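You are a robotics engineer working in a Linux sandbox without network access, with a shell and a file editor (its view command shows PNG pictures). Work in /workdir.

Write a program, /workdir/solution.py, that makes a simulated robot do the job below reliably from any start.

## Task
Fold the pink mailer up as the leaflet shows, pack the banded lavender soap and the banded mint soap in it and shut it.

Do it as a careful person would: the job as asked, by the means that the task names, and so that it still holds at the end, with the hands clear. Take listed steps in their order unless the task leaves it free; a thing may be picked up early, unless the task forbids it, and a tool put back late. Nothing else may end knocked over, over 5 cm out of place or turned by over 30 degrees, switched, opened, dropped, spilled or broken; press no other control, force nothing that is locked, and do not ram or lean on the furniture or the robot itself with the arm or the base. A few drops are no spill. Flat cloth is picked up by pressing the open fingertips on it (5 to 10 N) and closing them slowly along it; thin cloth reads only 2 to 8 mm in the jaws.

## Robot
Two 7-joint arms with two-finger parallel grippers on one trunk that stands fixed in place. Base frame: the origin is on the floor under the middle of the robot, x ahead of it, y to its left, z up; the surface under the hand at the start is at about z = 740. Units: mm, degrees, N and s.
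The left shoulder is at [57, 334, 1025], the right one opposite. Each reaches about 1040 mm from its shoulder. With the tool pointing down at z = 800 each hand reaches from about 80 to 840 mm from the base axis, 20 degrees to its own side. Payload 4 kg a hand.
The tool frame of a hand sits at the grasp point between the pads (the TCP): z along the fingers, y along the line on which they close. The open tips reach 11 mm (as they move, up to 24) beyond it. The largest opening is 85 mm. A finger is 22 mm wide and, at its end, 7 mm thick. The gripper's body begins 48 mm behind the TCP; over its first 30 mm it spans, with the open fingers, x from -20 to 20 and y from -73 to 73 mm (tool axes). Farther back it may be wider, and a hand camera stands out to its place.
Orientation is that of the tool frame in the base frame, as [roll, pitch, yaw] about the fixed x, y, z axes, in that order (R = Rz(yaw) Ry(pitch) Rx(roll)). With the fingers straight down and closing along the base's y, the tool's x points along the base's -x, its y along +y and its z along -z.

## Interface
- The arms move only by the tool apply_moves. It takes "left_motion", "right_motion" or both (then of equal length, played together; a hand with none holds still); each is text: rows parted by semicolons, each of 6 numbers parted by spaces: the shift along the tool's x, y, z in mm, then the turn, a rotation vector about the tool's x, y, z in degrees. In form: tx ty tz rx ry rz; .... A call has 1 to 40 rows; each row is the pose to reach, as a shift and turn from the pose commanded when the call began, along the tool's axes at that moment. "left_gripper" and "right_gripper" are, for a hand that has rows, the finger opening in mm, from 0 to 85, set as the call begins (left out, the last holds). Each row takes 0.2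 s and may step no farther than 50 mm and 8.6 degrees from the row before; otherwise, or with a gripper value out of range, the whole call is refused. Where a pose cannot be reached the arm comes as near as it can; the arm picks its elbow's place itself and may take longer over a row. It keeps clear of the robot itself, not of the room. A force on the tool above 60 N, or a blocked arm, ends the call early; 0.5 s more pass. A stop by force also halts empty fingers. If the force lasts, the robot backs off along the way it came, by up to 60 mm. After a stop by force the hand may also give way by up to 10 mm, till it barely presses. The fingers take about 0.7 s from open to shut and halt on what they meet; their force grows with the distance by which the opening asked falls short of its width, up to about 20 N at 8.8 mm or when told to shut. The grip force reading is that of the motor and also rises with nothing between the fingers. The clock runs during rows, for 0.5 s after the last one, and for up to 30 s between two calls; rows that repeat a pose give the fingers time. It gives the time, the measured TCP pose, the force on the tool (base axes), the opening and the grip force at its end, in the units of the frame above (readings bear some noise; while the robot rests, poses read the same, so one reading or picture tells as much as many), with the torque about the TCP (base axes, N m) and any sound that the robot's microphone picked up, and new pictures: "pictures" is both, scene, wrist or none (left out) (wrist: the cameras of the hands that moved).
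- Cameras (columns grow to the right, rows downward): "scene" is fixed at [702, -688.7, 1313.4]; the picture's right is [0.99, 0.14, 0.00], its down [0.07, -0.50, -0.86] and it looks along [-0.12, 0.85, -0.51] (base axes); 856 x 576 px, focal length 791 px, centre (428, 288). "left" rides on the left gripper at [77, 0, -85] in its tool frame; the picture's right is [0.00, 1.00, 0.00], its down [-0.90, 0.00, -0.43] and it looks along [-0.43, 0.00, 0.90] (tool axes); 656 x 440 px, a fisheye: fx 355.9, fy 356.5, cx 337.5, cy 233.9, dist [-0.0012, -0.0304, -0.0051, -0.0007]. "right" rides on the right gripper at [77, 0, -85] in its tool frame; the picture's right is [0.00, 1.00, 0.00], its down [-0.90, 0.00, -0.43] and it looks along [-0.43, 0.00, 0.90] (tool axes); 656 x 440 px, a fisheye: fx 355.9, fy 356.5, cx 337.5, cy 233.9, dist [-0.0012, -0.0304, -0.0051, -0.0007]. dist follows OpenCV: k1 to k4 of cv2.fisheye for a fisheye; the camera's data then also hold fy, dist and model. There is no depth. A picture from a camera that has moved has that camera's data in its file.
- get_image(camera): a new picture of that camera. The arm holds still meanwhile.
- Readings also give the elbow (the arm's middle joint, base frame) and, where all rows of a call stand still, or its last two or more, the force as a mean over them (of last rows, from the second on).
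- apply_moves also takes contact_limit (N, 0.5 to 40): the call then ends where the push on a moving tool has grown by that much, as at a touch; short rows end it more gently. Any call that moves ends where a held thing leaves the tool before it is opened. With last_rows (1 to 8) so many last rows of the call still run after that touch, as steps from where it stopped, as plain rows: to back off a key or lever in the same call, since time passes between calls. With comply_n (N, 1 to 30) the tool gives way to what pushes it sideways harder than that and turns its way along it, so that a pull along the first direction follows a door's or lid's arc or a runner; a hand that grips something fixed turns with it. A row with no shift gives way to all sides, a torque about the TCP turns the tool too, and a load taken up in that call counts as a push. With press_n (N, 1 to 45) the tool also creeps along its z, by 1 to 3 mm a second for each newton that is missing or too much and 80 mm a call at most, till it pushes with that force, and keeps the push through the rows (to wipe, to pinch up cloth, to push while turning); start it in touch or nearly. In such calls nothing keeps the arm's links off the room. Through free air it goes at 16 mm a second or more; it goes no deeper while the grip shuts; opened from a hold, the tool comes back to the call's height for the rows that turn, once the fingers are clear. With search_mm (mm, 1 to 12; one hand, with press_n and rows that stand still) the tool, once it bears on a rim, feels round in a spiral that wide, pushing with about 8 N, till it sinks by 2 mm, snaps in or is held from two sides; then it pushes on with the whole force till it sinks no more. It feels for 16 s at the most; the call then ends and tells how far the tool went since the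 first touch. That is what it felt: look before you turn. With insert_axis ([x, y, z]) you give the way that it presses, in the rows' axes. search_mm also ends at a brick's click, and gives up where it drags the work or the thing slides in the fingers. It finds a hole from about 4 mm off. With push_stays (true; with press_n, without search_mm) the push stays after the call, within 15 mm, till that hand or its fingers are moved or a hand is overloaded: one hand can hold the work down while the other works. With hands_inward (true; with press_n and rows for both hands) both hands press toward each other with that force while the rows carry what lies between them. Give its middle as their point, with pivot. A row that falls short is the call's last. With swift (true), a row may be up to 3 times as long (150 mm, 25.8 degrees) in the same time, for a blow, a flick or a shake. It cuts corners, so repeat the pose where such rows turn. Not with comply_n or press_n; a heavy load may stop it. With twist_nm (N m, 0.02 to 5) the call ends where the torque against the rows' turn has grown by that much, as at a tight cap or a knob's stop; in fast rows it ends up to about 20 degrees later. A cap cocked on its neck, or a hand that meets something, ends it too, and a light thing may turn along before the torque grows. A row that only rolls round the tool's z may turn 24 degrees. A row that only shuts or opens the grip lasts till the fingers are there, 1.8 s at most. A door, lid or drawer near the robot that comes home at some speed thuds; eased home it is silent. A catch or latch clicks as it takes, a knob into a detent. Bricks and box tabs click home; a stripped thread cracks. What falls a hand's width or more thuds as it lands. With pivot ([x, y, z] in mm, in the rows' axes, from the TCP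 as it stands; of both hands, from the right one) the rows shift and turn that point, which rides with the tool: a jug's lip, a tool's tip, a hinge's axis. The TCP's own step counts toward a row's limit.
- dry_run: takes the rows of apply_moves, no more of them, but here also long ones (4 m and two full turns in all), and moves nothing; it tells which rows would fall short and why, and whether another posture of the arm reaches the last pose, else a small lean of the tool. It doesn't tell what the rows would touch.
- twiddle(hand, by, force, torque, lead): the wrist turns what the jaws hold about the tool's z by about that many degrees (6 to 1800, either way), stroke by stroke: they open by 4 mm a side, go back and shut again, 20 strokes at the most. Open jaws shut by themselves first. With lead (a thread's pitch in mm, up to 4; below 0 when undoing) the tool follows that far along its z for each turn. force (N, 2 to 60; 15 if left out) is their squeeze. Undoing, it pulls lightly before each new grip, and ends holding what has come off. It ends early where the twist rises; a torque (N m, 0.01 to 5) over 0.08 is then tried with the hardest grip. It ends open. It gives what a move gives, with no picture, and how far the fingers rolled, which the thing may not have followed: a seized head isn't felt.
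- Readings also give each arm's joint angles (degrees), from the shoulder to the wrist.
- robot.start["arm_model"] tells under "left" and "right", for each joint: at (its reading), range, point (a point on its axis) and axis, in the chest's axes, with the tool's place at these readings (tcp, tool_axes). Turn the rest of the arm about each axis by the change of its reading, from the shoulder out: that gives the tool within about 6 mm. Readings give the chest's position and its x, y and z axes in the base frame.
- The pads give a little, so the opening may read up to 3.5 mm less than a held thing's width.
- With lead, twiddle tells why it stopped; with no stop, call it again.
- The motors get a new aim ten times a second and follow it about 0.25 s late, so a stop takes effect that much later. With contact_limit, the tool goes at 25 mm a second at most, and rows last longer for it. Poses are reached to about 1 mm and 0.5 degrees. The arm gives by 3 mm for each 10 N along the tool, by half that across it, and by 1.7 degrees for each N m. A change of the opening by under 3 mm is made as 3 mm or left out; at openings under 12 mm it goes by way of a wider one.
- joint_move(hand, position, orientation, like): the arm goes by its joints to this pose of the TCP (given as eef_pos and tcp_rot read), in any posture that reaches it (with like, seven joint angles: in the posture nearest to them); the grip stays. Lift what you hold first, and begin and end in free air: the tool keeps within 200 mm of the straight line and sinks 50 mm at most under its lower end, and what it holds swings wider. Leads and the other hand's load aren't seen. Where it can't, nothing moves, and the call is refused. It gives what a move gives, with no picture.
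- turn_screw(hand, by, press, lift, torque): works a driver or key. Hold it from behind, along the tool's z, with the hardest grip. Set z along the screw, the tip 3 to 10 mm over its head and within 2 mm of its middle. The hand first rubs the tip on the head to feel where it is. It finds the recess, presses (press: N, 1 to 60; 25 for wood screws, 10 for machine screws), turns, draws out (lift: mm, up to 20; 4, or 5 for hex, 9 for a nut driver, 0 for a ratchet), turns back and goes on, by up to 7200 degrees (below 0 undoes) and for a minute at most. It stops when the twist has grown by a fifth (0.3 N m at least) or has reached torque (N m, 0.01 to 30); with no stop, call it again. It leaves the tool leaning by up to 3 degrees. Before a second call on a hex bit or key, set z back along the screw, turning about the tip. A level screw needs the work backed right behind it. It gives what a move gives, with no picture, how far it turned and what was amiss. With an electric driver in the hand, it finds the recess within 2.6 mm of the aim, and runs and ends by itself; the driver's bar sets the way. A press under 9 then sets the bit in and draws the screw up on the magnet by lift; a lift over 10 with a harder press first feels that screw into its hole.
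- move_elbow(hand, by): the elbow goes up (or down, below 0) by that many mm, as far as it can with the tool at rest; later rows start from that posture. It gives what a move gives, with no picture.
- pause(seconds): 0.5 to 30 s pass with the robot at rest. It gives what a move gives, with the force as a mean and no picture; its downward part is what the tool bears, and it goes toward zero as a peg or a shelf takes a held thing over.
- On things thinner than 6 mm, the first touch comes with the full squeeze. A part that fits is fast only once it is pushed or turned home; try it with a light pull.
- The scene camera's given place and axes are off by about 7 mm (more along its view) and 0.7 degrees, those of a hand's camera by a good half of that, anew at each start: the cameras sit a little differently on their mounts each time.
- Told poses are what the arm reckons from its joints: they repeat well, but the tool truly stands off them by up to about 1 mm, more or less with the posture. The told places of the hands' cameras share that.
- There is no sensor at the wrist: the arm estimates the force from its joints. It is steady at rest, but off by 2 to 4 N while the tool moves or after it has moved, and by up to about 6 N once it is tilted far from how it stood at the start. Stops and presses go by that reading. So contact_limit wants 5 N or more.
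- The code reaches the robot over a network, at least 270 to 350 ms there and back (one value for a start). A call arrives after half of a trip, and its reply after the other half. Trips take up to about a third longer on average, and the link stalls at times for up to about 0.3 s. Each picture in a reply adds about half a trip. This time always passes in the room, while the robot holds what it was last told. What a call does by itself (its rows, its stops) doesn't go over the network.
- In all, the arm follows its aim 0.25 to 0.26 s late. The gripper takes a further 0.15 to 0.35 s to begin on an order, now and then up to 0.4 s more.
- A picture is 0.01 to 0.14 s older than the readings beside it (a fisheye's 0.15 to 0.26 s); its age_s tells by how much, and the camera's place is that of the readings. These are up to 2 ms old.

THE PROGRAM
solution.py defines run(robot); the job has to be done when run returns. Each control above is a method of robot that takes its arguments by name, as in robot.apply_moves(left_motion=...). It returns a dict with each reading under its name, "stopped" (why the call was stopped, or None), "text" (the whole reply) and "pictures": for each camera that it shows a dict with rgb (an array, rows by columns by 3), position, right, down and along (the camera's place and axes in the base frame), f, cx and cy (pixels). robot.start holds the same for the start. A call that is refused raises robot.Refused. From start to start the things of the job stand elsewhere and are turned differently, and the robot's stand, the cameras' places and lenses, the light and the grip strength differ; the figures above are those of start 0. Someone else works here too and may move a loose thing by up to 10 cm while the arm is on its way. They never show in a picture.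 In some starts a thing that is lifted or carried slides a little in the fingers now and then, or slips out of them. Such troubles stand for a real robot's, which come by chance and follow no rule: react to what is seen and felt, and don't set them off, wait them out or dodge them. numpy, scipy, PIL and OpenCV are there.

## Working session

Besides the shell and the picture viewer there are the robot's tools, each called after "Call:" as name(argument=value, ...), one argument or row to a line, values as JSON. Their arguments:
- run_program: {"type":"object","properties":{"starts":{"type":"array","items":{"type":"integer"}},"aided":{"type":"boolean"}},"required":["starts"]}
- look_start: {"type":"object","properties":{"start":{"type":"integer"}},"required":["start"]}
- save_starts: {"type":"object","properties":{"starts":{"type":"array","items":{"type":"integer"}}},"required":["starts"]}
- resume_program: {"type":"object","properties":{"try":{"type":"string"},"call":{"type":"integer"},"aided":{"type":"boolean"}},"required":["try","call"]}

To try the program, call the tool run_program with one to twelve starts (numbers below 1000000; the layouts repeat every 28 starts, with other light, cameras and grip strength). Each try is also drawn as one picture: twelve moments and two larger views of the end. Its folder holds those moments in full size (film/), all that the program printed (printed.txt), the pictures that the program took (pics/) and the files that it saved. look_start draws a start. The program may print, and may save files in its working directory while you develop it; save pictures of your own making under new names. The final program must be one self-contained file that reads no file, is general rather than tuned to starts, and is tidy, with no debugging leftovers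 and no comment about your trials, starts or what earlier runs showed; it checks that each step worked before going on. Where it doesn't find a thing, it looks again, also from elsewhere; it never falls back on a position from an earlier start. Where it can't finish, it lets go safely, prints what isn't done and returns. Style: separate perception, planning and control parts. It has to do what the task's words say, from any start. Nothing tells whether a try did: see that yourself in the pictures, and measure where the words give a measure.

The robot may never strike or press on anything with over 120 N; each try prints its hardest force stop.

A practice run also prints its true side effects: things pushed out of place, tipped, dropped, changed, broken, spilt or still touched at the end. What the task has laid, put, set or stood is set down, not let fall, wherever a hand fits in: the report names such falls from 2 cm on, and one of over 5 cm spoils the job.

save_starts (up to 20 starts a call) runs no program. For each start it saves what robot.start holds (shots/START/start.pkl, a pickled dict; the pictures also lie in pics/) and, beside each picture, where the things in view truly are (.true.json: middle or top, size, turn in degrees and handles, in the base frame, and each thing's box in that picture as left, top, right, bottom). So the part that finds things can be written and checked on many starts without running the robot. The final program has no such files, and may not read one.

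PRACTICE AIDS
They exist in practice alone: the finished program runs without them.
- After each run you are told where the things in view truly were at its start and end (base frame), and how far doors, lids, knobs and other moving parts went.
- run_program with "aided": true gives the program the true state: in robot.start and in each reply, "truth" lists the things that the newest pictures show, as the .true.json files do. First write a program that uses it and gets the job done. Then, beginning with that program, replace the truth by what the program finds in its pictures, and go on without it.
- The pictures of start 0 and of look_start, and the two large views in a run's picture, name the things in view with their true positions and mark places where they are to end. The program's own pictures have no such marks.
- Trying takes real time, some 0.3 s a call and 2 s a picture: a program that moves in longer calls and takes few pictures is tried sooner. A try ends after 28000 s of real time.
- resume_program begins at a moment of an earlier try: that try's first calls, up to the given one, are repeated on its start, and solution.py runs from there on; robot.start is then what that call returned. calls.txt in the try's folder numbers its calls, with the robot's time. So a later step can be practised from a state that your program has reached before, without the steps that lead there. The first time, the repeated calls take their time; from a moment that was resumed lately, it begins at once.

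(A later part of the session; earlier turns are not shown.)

```bash
cd /workdir && ls -la src dev tmp | head -80 && wc -l src/* && cat src/00_head.py src/05_card.py
```

```text
dev:
total 112
drwxr-xr-x  2 agent agent  4096 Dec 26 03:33 .
drwxr-xr-x 10 agent agent  4096 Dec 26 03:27 ..
-rw-r--r--  1 agent agent  3821 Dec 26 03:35 base.py
-rw-r--r--  1 agent agent   994 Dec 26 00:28 e1.py
-rw-r--r--  1 agent agent  2085 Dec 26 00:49 e2.py
-rw-r--r--  1 agent agent  2528 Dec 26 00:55 e3.py
-rw-r--r--  1 agent agent  1049 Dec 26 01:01 e4.py
-rw-r--r--  1 agent agent  1569 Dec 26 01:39 e5.py
-rw-r--r--  1 agent agent    66 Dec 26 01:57 e6.py
-rw-r--r--  1 agent agent    86 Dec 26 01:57 e6s.py
-rw-r--r--  1 agent agent  1066 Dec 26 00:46 kin.py
-rw-r--r--  1 agent agent  2670 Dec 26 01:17 klib.py
-rw-r--r--  1 agent agent  1580 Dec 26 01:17 model.py
-rwxr-xr-x  1 agent agent   973 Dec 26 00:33 mont.py
-rw-r--r--  1 agent agent   961 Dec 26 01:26 p1.py
-rw-r--r--  1 agent agent 15896 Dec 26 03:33 sim.py
-rw-r--r--  1 agent agent 12315 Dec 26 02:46 steps.py
-rw-r--r--  1 agent agent   991 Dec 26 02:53 try.py
-rw-r--r--  1 agent agent  5358 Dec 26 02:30 xlib.py
-rw-r--r--  1 agent agent  4676 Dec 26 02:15 ylib.py

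src:
total 84
drwxr-xr-x  2 agent agent  4096 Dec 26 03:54 .
drwxr-xr-x 10 agent agent  4096 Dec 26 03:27 ..
-rw-r--r--  1 agent agent  3675 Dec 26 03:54 00_head.py
-rw-r--r--  1 agent agent  4420 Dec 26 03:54 05_card.py
-rw-r--r--  1 agent agent  1516 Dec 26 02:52 10_hand.py
-rw-r--r--  1 agent agent 15136 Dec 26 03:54 20_see.py
-rw-r--r--  1 agent agent  6454 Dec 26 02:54 30_arm.py
-rw-r--r--  1 agent agent 16876 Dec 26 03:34 40_strokes.py
-rw-r--r--  1 agent agent  6006 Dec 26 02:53 50_route.py
-rw-r--r--  1 agent agent  4378 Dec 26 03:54 60_control.py

tmp:
total 18700
drwxr-xr-x  2 agent agent    4096 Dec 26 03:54 .
drwxr-xr-x 10 agent agent    4096 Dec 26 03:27 ..
-rw-r--r--  1 agent agent  222375 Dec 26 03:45 a.png
-rw-r--r--  1 agent agent 1563468 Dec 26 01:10 b.png
-rw-r--r--  1 agent agent    1171 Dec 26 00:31 cam.py
-rw-r--r--  1 agent agent    2115 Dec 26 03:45 col.py
-rw-r--r--  1 agent agent    1336 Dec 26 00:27 geo.py
-rw-r--r--  1 agent agent    1070 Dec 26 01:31 handpic.py
-rw-r--r--  1 agent agent    1880 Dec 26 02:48 k1.py
-rw-r--r--  1 agent agent    2029 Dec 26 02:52 k2.py
-rw-r--r--  1 agent agent    1050 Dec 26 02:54 k3.py
-rw-r--r--  1 agent agent   56037 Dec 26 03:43 k4.pkl
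-rw-r--r--  1 agent agent    2229 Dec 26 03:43 k4.py
-rw-r--r--  1 agent agent     253 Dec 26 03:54 lib.py
-rw-r--r--  1 agent agent  140843 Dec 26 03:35 log.pkl
-rw-r--r--  1 agent agent     364 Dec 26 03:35 main.py
-rw-r--r--  1 agent agent    1077 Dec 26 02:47 nullfit.py
-rw-r--r--  1 agent agent     825 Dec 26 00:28 orth.py
-rw-r--r--  1 agent agent 3217345 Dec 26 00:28 orth0.png
-rw-r--r--  1 agent agent 2429842 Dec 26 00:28 orth1.png
-rw-r--r--  1 agent agent    1110 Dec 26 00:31 rect.py
-rw-r--r--  1 agent agent 3668139 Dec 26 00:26 scenes0.png
-rw-r--r--  1 agent agent 3656959 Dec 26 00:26 scenes1.png
-rw-r--r--  1 agent agent 3668616 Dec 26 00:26 scenes2.png
-rw-r--r--  1 agent agent  430326 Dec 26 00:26 scenes3.png
-rw-r--r--  1 agent agent     781 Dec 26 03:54 t1.py
-rw-r--r--  1 agent agent     724 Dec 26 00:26 tab.py
-rw-r--r--  1 agent agent    1357 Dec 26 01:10 top.py
  123 src/00_head.py
   92 src/05_card.py
   34 src/10_hand.py
  278 src/20_see.py
  109 src/30_arm.py
  321 src/40_strokes.py
  117 src/50_route.py
   95 src/60_control.py
 1169 total
"""Folds the pink mailer, packs the two banded soaps in it and shuts it.

Parts: geometry (frames, the card and the hand), perception (pictures to poses and angles),
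planning (hand paths, arm postures, the place to work at), control (calls to the robot), the job.
Units are mm, degrees, N and s. The mailer's frame lies on the table under the middle of its base,
with x to the right and y toward the lid.
"""
from dataclasses import dataclass

import cv2
import numpy as np
from scipy import ndimage
from scipy.optimize import least_squares
from scipy.spatial.transform import Rotation

# ======================================================================================== geometry

TABLE_Z = 740.0
HANDS = ('left', 'right')
SIDE = {'left': -1, 'right': 1}
OTHER = {'left': 'right', 'right': 'left'}
OUTWARD = {'left': 180, 'right': 0}
UPRIGHT = np.eye(3)


def sin(degrees):
    return np.sin(np.radians(degrees))


def cos(degrees):
    return np.cos(np.radians(degrees))


def wrap(degrees, period=360):
    return (degrees + period / 2) % period - period / 2


def bearing(vector):
    vector = np.asarray(vector)
    return np.degrees(np.arctan2(vector[..., 1], vector[..., 0]))


def rot(axis, degrees):
    return Rotation.from_euler(axis, degrees, degrees=True).as_matrix()


def from_rotvec(degrees):
    return Rotation.from_rotvec(degrees, degrees=True).as_matrix()


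def to_rotvec(matrix):
    return Rotation.from_matrix(matrix).as_rotvec(degrees=True)


def roll_pitch_yaw(matrix):
    yaw = bearing(matrix[:, 0])
    rest = rot('z', -yaw) @ matrix
    return [float(angle) for angle in (bearing((rest[1, 1], -rest[1, 2])), bearing((rest[0, 0], -rest[2, 0])), yaw)]


def leaning(toward, degrees):
    """Rotation that tips the vertical toward a bearing."""
    return from_rotvec(np.array([-sin(toward), cos(toward), 0]) * degrees)


def pose(position=(0, 0, 0), rotation=UPRIGHT):
    result = np.eye(4)
    result[:3, :3], result[:3, 3] = rotation, position
    return result


def on_table(x, y, yaw):
    return pose((x, y, TABLE_Z), rot('z', yaw))


def place_of(frame):
    return np.array([frame[0, 3], frame[1, 3], bearing(frame[:, 0])])


def inverse(frame):
    return pose(-frame[:3, :3].T @ frame[:3, 3], frame[:3, :3].T)


def apply(frame, points):
    return np.asarray(points, float) @ frame[:3, :3].T + frame[:3, 3]


def placed(places, points):
    """Points of a thing's own frame for each of many places (x, y, yaw); heights stay as they are."""
    x, y, yaw = np.asarray(places, float).T[..., None]
    moved = [x + cos(yaw) * points[:, 0] - sin(yaw) * points[:, 1], y + sin(yaw) * points[:, 0] + cos(yaw) * points[:, 1]]
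    return np.stack(moved + [points[:, 2] + 0 * x], -1)


def shifted(frame, x=0.0, y=0.0, z=0.0):
    return pose((x, y, z)) @ frame


def raised(frame, height):
    return shifted(frame, z=height)


def backed(frame, distance):
    """The tool pose drawn back along its fingers."""
    return frame @ pose((0, 0, -distance))


def between(first, last, share):
    turn = to_rotvec(first[:3, :3].T @ last[:3, :3])
    return pose(first[:3, 3] * (1 - share) + last[:3, 3] * share, first[:3, :3] @ from_rotvec(turn * share))


def subdivide(first, poses, step, turn):
    """The poses that follow the first one, with more put in so that no step is too long."""
    result = []
    for last in poses:
        change = inverse(first) @ last
        parts = max(1, np.linalg.norm(change[:3, 3]) / step, np.linalg.norm(to_rotvec(change[:3, :3])) / turn)
        parts = int(np.ceil(parts - 1e-6))
        result += [between(first, last, (i + 1) / parts) for i in range(parts)]
        first = last
    return result

CARD = 3.0           # thickness; the creases lie in its middle
HALF_DEPTH = 54.0    # from the middle of the base to the front and the back crease
HALF_WIDTH = 88.0    # and to the side creases
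WALL = 65.0
LID = 104.5
RIM = 68.2           # top of a finished side wall
SOAP = (78.0, 50.0, 19.0)
SOAPS = ('lavender', 'mint')


def cut_pattern():
    """For each panel of the flat blank: the panel that it hangs on, a point and the axis of its crease, its outline."""
    def across(half):
        return half + [(-x, y) for x, y in half[::-1]]

    def lengthwise(half):
        return half + [(x, -y) for x, y in half[::-1]]

    panels = {
        'base': (None, (0, 0), (1, 0), across([(88, -54), (88, 54)])),
        'front wall': ('base', (0, -54), (-1, 0), across([(4, -109), (9, -113), (10, -118.5), (85, -118.5), (85, -54)])),
        'back wall': ('base', (0, 54), (1, 0), across([(85, 54), (85, 119)])),
        'lid': ('back wall', (0, 119), (1, 0), across([(77, 119), (77, 223.5)])),
        'tuck flap': ('lid', (0, 223.5), (1, 0),
                      across([(71.5, 223.5), (71.5, 262), (68.8, 272), (61.5, 279.3), (51.5, 282)]))}
    ear = [(85, 57.8), (131, 57.8), (135, 60), (135, 100), (110, 114.5), (85, 117)]
    for hand, side in SIDE.items():
        for name, parent, x, outline in (
                ('outer wall', 'base', 88, lengthwise([(88, -54.5), (153.2, -54.5)])),
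                ('wall top', f'{hand} outer wall', 153.2, lengthwise([(153.2, -53), (160.1, -53)])),
                ('inner wall', f'{hand} wall top', 160.1,
                 lengthwise([(160.1, -51), (222, -48.5), (222, -38), (225, -36), (225, -20), (222, -18)])),
                ('front ear', 'front wall', 85, [(x, -y) for x, y in ear[::-1]]),
                ('back ear', 'back wall', 85, ear),
                ('wing', 'lid', 77, [(77, 121), (97, 127), (114, 137), (126, 151), (132, 167), (132, 198), (77, 217.5)])):
            panels[f'{hand} {name}'] = (parent, (x * side, 0), (0, -side), [(x * side, y) for x, y in outline[::side]])
    return panels


class Mailer:
    """The card as hinged panels: where its base lies (x, y, yaw) and the angle of each crease."""

    PATTERN = cut_pattern()
    NAMES = list(PATTERN)

    def __init__(self, place, angles=None):
        self.place = np.array(place, float)
        self.angles = np.zeros(len(self.NAMES)) if angles is None else np.array(angles, float)

    def __getitem__(self, name):
        return self.angles[self.NAMES.index(name)]

    def bent(self, angles):
        return Mailer(self.place, [angles.get(name, now) for name, now in zip(self.NAMES, self.angles)])

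    def at(self, place):
        return Mailer(place, self.angles)

    @property
    def frame(self):
        return on_table(*self.place)

    def panel_frames(self):
        """For each panel, what takes the middle of the flat card to the mailer's frame."""
        frames = {None: pose((0, 0, CARD / 2))}
        for (name, (parent, (x, y), (a, b), _)), c, s in zip(self.PATTERN.items(), cos(self.angles), sin(self.angles)):
            turn = np.array([[c + a * a * (1 - c), 0, b * s], [0, c + b * b * (1 - c), -a * s], [-b * s, a * s, c]])
            frames[name] = frames[parent] @ pose((x, y, 0) - turn @ (x, y, 0), turn)
        return np.array([frames[name] for name in self.NAMES])

    def locate(self, panels, points, faces=0):
        """Points of the flat card in the mailer's frame; faces is 1 for the inside, -1 for the outside."""
        flat = np.c_[points, faces * np.full(len(points), CARD / 2), np.ones(len(points))]
        return np.einsum('nij,nj->ni', self.panel_frames()[panels], flat)[:, :3]


def trace_outlines(spacing=7):
    """Points along the outlines of all panels: the panel of each, its place on the flat card, the outward direction."""
    rows = []
    for index, (*_, outline) in enumerate(Mailer.PATTERN.values()):
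        for first, last in zip(np.array(outline, float), np.roll(outline, -1, axis=0)):
            length = np.linalg.norm(last - first)
            count = max(1, round(length / spacing))
            outward = np.array([last[1] - first[1], first[0] - last[0]]) / length
            rows += [(index, *(first + (last - first) * (i + 0.5) / count), *outward) for i in range(count)]
    rows = np.array(rows)
    return rows[:, 0].astype(int), rows[:, 1:3], rows[:, 3:]


EDGE_PANELS, EDGE_POINTS, EDGE_NORMALS = trace_outlines()
```

```bash
cd /workdir && cat src/10_hand.py src/20_see.py
```

```text
def fingertip_reach(width):
    """How far the fingertips stand beyond the TCP at an opening."""
    return np.sqrt(57.5 ** 2 - (width / 2 - 5.5) ** 2) - 33


def tool(point, camera, lean=UPRIGHT, width=0, offset=(0, 0, 0)):
    """Tool pose whose fingertips (their middle, plus an offset along the tool's axes) are at a point.

    The hand points down with its camera toward a bearing, and is then tipped by the lean.
    """
    tip = np.array(offset, float) + (0, 0, fingertip_reach(width))
    return pose(point, lean @ rot('z', camera) @ np.diag([1.0, -1, -1])) @ pose(-tip)


def finger_outline(width):
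    """Points along the outer edges of both fingers, in the tool's frame."""
    back = np.arange(100.0)
    y = width / 2 + np.interp(back, [0, 37, 38, 48, 75, 88], [7.5, 7.5, 20, 31, 55 - width / 4, 64 - width / 2])
    x = np.interp(back, [37, 38, 70, 72], [11, 14, 14, 19])
    return np.vstack([np.c_[i * x, j * y, fingertip_reach(width) - back] for i in (1, -1) for j in (1, -1)])


def touching(hand_pose, point, normal, counts=None, width=0, outline=None):
    """The pose shifted along a panel's normal till the fingers just touch it; counts picks the points that can."""
    points = apply(hand_pose, finger_outline(width) if outline is None else outline)
    if counts:
        points = points[counts(points)]
    return pose(normal * (CARD / 2 - ((points - point) @ normal).min())) @ hand_pose


def mirrored(hand_pose):
    return np.diag([-1, 1, 1, 1]) @ hand_pose @ np.diag([1, -1, 1, 1])

# ====================================================================================== perception


class Camera:
    """What has been learnt about a camera: the table's colour in it, and how it sits off its told place."""

    def __init__(self, name):
        self.cast = None
        self.error = np.zeros(6)
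        self.doubt = np.repeat((8.0, 0.8) if name == 'scene' else (4.0, 0.4), 3)


class View:
    """A picture, with its colours told apart by how they differ from the table's."""

    def __init__(self, picture, camera):
        self.camera = camera
        self.told = pose(picture['position'], np.array([picture[axis] for axis in ('right', 'down', 'along')]).T)
        self.focal = np.array([picture['f'], picture.get('fy', picture['f'])])
        self.centre = np.array([picture['cx'], picture['cy']]) - 0.5
        self.lens = np.r_[1, picture['dist']] if picture.get('model') == 'fisheye' else None
        rgb = cv2.GaussianBlur(picture['rgb'].astype(np.float32), (0, 0), 0.8)
        chroma = np.log((rgb[..., ::2] + 4) / (rgb[..., 1:2] + 4))
        lit = rgb.max(-1) > 22
        if camera.cast is None:
            camera.cast = self.table_colour(chroma[rgb[..., 1] > 45])
        red, blue = np.moveaxis(chroma - camera.cast.astype(np.float32), -1, 0)
        self.pinkness = np.minimum.reduce([red, 0.73 * (red + blue), 0.3 + red - blue + red.clip(0) / 3]) * lit - 0.26
        self.table = (abs(red + 0.05) < 0.13) & (abs(blue + 0.03) < 0.13) & lit
        self.backdrop = self.table | (blue < -0.08) & lit
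        self.vote = (self.pinkness > 0).astype(np.float32) - self.table
        self.soaps = {'lavender': (blue > 0.45) & (blue > red + 0.05) & lit, 'mint': (red < -0.25) & (blue < 0) & lit}

    @staticmethod
    def table_colour(chroma):
        colour = np.array([-0.2, -0.22])
        for radius in (0.2, 0.12, 0.08, 0.06):
            near = chroma[np.linalg.norm(chroma - colour, axis=1) < radius]
            colour = np.median(near, axis=0) if len(near) > 500 else colour
        return colour

    @property
    def frame(self):
        return self.told @ pose(self.camera.error[:3], from_rotvec(self.camera.error[3:]))

    def project(self, points):
        local = apply(inverse(self.frame), points)
        aside = np.hypot(local[..., 0], local[..., 1]) + 1e-9
        angle = np.minimum(np.arctan2(aside, local[..., 2]), 1.4)
        radius = np.tan(angle) if self.lens is None else angle * np.polyval(self.lens[::-1], angle ** 2)
        return self.centre + self.focal * local[..., :2] * (radius / aside)[..., None]

    def on_plane(self, pixels, height):
        """Where the rays through some pixels meet a level plane."""
        offset = (pixels - self.centre) / self.focal
        radius = np.linalg.norm(offset, axis=-1, keepdims=True) + 1e-9
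        angle = np.arctan(radius) if self.lens is None else radius
        for _ in range(0 if self.lens is None else 4):
            angle = radius / np.polyval(self.lens[::-1], angle ** 2)
        frame = self.frame
        rays = np.concatenate([offset / radius * np.sin(angle), np.cos(angle)], -1) @ frame[:3, :3].T
        return frame[:3, 3] + rays * (height - frame[2, 3]) / np.minimum(rays[..., 2:], -0.02)

    @staticmethod
    def sample(image, pixels, smooth=False):
        rows_columns = np.moveaxis(pixels[..., ::-1], -1, 0)
        return ndimage.map_coordinates(image, rows_columns, order=int(smooth), cval=0)

    def inside(self, pixels, border=4):
        return ((pixels > border) & (pixels < np.array(self.table.shape[::-1]) - 1 - border)).all(-1)

    def faces(self, mailer):
        """For each point of the outlines, the face of the card that is turned toward the camera."""
        frames = mailer.frame @ mailer.panel_frames()
        return np.sign(((self.frame[:3, 3] - frames[:, :3, 3]) * frames[:, :3, 2]).sum(1))[EDGE_PANELS]

    def outline(self, mailer, faces, shifts=0):
        return self.project(apply(mailer.frame, mailer.locate(EDGE_PANELS, EDGE_POINTS + shifts, faces)))

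    def silhouette(self, mailer):
        pixels = np.round(self.outline(mailer, self.faces(mailer)) * 8).astype(np.int32)
        mask = np.zeros(self.table.shape, np.uint8)
        for index in range(len(Mailer.NAMES)):
            cv2.fillPoly(mask, [pixels[EDGE_PANELS == index]], 1, shift=3)
        return mask

    def agreement(self, mailer):
        return self.vote[self.silhouette(mailer) > 0].sum()


class EdgeMatch:
    """Pairs the points on the mailer's silhouette with the nearest places where pink gives way to the background."""

    def __init__(self, view, mailer, reach):
        self.view, self.faces = view, view.faces(mailer)
        pixels = view.outline(mailer, self.faces)
        along = view.outline(mailer, self.faces, EDGE_NORMALS[:, ::-1] * (1, -1)) - pixels
        normals = along[:, ::-1] * (1, -1) / (np.linalg.norm(along, axis=1, keepdims=True) + 1e-9)
        normals *= np.sign(((view.outline(mailer, self.faces, EDGE_NORMALS) - pixels) * normals).sum(1))[:, None]
        mask = view.silhouette(mailer)
        bare = view.inside(pixels) & (view.sample(mask, pixels + 2.5 * normals) + view.sample(mask, pixels + 7 * normals) == 0)
        steps = np.arange(-reach, reach + 1.0)
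        lines = pixels[:, None] + normals[:, None] * steps[:, None]
        profile = view.sample(view.pinkness, lines, smooth=True)
        crossing = (profile[:, :-1] > 0) & (profile[:, 1:] <= 0)
        crossing &= view.sample(view.backdrop, lines[:, :-1] + 5 * normals[:, None])
        offsets = steps[:-1] + profile[:, :-1] / np.maximum(profile[:, :-1] - profile[:, 1:], 1e-6)
        offsets = np.where(crossing, offsets, np.inf)
        offsets = offsets[np.arange(len(pixels)), abs(offsets).argmin(1)]
        self.used = bare & np.isfinite(offsets)
        self.normals = normals[self.used]
        self.targets = pixels[self.used] + self.normals * offsets[self.used, None]
        belied = (view.sample(view.table, pixels - 4 * normals) | (view.sample(view.pinkness, pixels + 4 * normals) > 0))
        self.hits, self.misses = (bare & (abs(offsets) < 2)).sum(), (bare & belied).sum()

    def residuals(self, mailer):
        return ((self.view.outline(mailer, self.faces)[self.used] - self.targets) * self.normals).sum(1)


def fit_mailer(views, expected, spread, calibrate=()):
    """Fits place and angles to the edges in some views, and with them the errors of the cameras to calibrate.

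    Spread tells for each crease by how much its angle may differ from the expected one.
    Gives the mailer, the number of edge points that bear it out and the number that belie it.
    """
    count = len(Mailer.NAMES)
    prior = np.concatenate([expected.place, expected.angles] + [np.zeros(6) for _ in calibrate])
    doubt = np.concatenate([(50, 50, 20), spread] + [camera.doubt for camera in calibrate])
    values = np.concatenate([prior[:3 + count]] + [camera.error for camera in calibrate])

    def unpack(values):
        for camera, error in zip(calibrate, values[3 + count:].reshape(-1, 6)):
            camera.error = error
        return Mailer(values[:3], values[3:3 + count])

    def residuals(values):
        mailer = unpack(values)
        return np.concatenate([match.residuals(mailer) for match in matches])

    for reach in (20, 16, 12, 8, 5, 4, 3, 3):
        matches = [EdgeMatch(view, unpack(values), reach) for view in views]
        now = residuals(values)
        weights = 0.5 / (1 + (now / (reach / 3)) ** 2)
        jacobian = np.array([(residuals(values + 0.05 * unit) - now) / 0.05 for unit in np.eye(len(values))])
        values = values - np.linalg.solve(jacobian * weights @ jacobian.T + np.diag(doubt ** -2),
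                                          jacobian @ (weights * now) + (values - prior) / doubt ** 2)
    matches = [EdgeMatch(view, unpack(values), 3) for view in views]
    return unpack(values), sum(match.hits for match in matches), sum(match.misses for match in matches)


def search_place(views, mailer, span, turn):
    """The place near the mailer's present one at which its panels best cover what is pink."""
    points = mailer.locate(EDGE_PANELS[::5], (EDGE_POINTS - 5 * EDGE_NORMALS)[::5])
    best = mailer.place
    for span, step, turn, yaw_step in ((span, 20, turn, 10), (20, 5, 10, 2.5)):
        shifts = np.arange(-span, span + 1, step)
        places = best + np.stack(np.meshgrid(shifts, shifts, np.arange(-turn, turn + 0.1, yaw_step)), -1).reshape(-1, 3)
        moved = placed(places, points) + (0, 0, TABLE_Z)
        votes = sum(view.sample(view.vote, view.project(moved)).sum(1) for view in views)
        best = places[votes.argmax()]
    return mailer.at(best)


def search_angle(views, mailer, name, angles):
    """Of some angles for one crease, the one at which the silhouette best covers what is pink."""
    choices = [mailer.bent({name: angle}) for angle in angles]
    return max(choices, key=lambda choice: sum(view.agreement(choice) for view in views))


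def search_blank(views):
    """Searches for the flat blank around the largest pink patch on the table, if there is one."""
    cells = np.stack(np.meshgrid(np.arange(100, 1200, 8.0), np.arange(-1100, 1100, 8.0), [TABLE_Z + CARD]), -1)[:, :, 0]
    pink = sum(view.sample(view.vote, view.project(cells)) for view in views) > 0
    labels, count = ndimage.label(ndimage.binary_opening(pink, iterations=2))
    sizes = np.bincount(labels.ravel())[1:]
    if not count or sizes.max() < 300:
        return None
    x, y, _ = cells[labels == sizes.argmax() + 1].mean(0)
    return search_place(views, Mailer((x, y, 0)), 160, 180)


def find_soap(view, name, bottom=TABLE_Z):
    """The frames (y along the bar) at which a bar of soap fits the patches of its colour, the best fitting first."""
    mask = cv2.morphologyEx(view.soaps[name].astype(np.uint8), cv2.MORPH_OPEN, np.ones((2, 2)), anchor=(0, 0))
    pixels = np.argwhere(mask & view.soaps[name])[:, ::-1].astype(float)
    points = view.on_plane(pixels, bottom + SOAP[2] * 0.7)[:, :2]
    corners = np.array([(x, y, z) for x in (-0.5, 0.5) for y in (-0.5, 0.5) for z in (0, 1)]) * (SOAP[1], SOAP[0], SOAP[2])
    directions = np.c_[cos(np.arange(0, 360, 15)), sin(np.arange(0, 360, 15))].T
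    found = []
    while len(points) > 60 and len(found) < 4:
        seeds = points[::len(points) // 30]
        middle = seeds[(np.linalg.norm(points - seeds[:, None], axis=-1) < 45).sum(1).argmax()]
        for radius in (90, 75, 62):
            own = np.linalg.norm(points - middle, axis=1) < radius
            middle = (points[own].min(0) + points[own].max(0)) / 2
        extent = (pixels[own] @ directions).max(0)
        scale = np.linalg.norm(view.frame[:3, 3] - (*middle, bottom)) / view.focal[0]

        def gaps(values):
            seen = view.project(placed(values[None, :3], corners)[0] + (0, 0, bottom))
            return np.r_[((seen @ directions).max(0) - extent) * scale - values[3], values[3] - 1]

        axis = np.linalg.eigh(np.cov(points[own].T) + np.eye(2))[1][:, 1] if own.sum() > 2 else (1, 0)
        fit = least_squares(gaps, (*middle, bearing(axis) - 90, 1), loss='soft_l1', f_scale=1.5)
        cut_off = not view.inside(pixels[own], 2).all()
        found.append(SoapSighting(fit.x[:3], np.sqrt(np.mean(fit.fun ** 2)) + 5 * cut_off, scale))
        pixels, points = pixels[~own], points[~own]
    return sorted((sighting for sighting in found if sighting.misfit < 3.2), key=lambda sighting: sighting.misfit)


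@dataclass
class SoapSighting:
    place: np.ndarray
    misfit: float  # mm
    grain: float   # mm for each pixel


class Room:
    """The table and what stands on it. A spot is known to be free where a camera sees the table through it."""

    CELL = 10.0
    CORNER = np.array([0.0, -1300.0, TABLE_Z])
    SHAPE = (130, 260, 46)
    TALLEST = 290

    def __init__(self, views=(), mailer=None):
        cells = np.moveaxis(np.indices(self.SHAPE), 0, -1) * self.CELL + self.CORNER
        self.table = self.heights = np.zeros(self.SHAPE[:2])
        if views:
            self.carve(cells[:, :, :int(self.TALLEST / self.CELL)], views, mailer)
        else:
            self.heights = self.TALLEST * (cells[:, :, 0, 0] > 300)
        self.space = ndimage.distance_transform_edt(cells[..., 2] >= TABLE_Z + self.heights[..., None]) * self.CELL
        self.to_things = self.signed_distance(self.heights > 0)
        self.to_edge = self.signed_distance(self.table == 0)

    def carve(self, cells, views, mailer):
        free = np.zeros(cells.shape[:3], bool)
        for view in views:
            free |= view.sample(self.flat_ground(view, mailer), view.project(cells))
        labels, _ = ndimage.label(ndimage.binary_opening(free[:, :, 0], iterations=2))
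        ground = np.argwhere(labels == np.bincount(labels[labels > 0]).argmax())[:, ::-1].astype(np.int32)
        self.table = cv2.fillConvexPoly(np.zeros(self.SHAPE[:2], np.uint8), cv2.convexHull(ground), 1)
        heights = np.where(free.any(2), free.argmax(2) * self.CELL, self.TALLEST)
        heights = ndimage.grey_opening(heights * ndimage.binary_erosion(self.table, iterations=2), size=2)
        # A table may well stand against a wall with the long side that is turned away from the robot.
        corners = cv2.boxPoints(cv2.minAreaRect(ground))[:, ::-1] * self.CELL + self.CORNER[:2]
        across = min((corners[1] - corners[0], corners[2] - corners[1]), key=np.linalg.norm)
        across = across / np.linalg.norm(across) * np.sign(across @ corners.mean(0))
        self.heights = np.where(cells[:, :, 0, :2] @ across > (corners @ across).max(), 1000, heights)

    @staticmethod
    def flat_ground(view, mailer):
        """The pixels that show the table, the flat blank or a soap."""
        mask = view.table | (view.silhouette(mailer) > 0) & (view.pinkness > 0)
        mask = mask.astype(np.uint8)
        for name in SOAPS:
            for sighting in find_soap(view, name):
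                rim = [(31 * x, 45 * y, z) for x in (-1, 1) for y in (-1, 1) for z in (0, SOAP[2])]
                pixels = view.project(apply(on_table(*sighting.place), rim)).astype(np.int32)
                cv2.fillConvexPoly(mask, cv2.convexHull(pixels), 1)
        blank = cv2.dilate(view.silhouette(mailer), np.ones((9, 9)))
        mask = cv2.morphologyEx(mask, cv2.MORPH_CLOSE, np.ones((3, 3))) | blank & cv2.dilate(mask, np.ones((9, 9)))
        _, labels, stats, _ = cv2.connectedComponentsWithStats(cv2.erode(mask, np.ones((3, 3))), connectivity=4)
        return (labels > 0) & (stats[labels, cv2.CC_STAT_AREA] > 2500)

    def signed_distance(self, mask):
        return (ndimage.distance_transform_edt(~mask) - ndimage.distance_transform_edt(mask)) * self.CELL

    def lookup(self, grid, points):
        index = np.round((points[..., :grid.ndim] - self.CORNER[:grid.ndim]) / self.CELL).astype(int)
        return grid[tuple(np.moveaxis(np.clip(index, 0, np.array(grid.shape) - 1), -1, 0))]

    def clearance(self, balls, radii):
        above = np.maximum(0, balls[..., 2] - TABLE_Z - self.CELL * self.SHAPE[2])
        return (self.lookup(self.space, balls) + above - radii).min(-1)
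```

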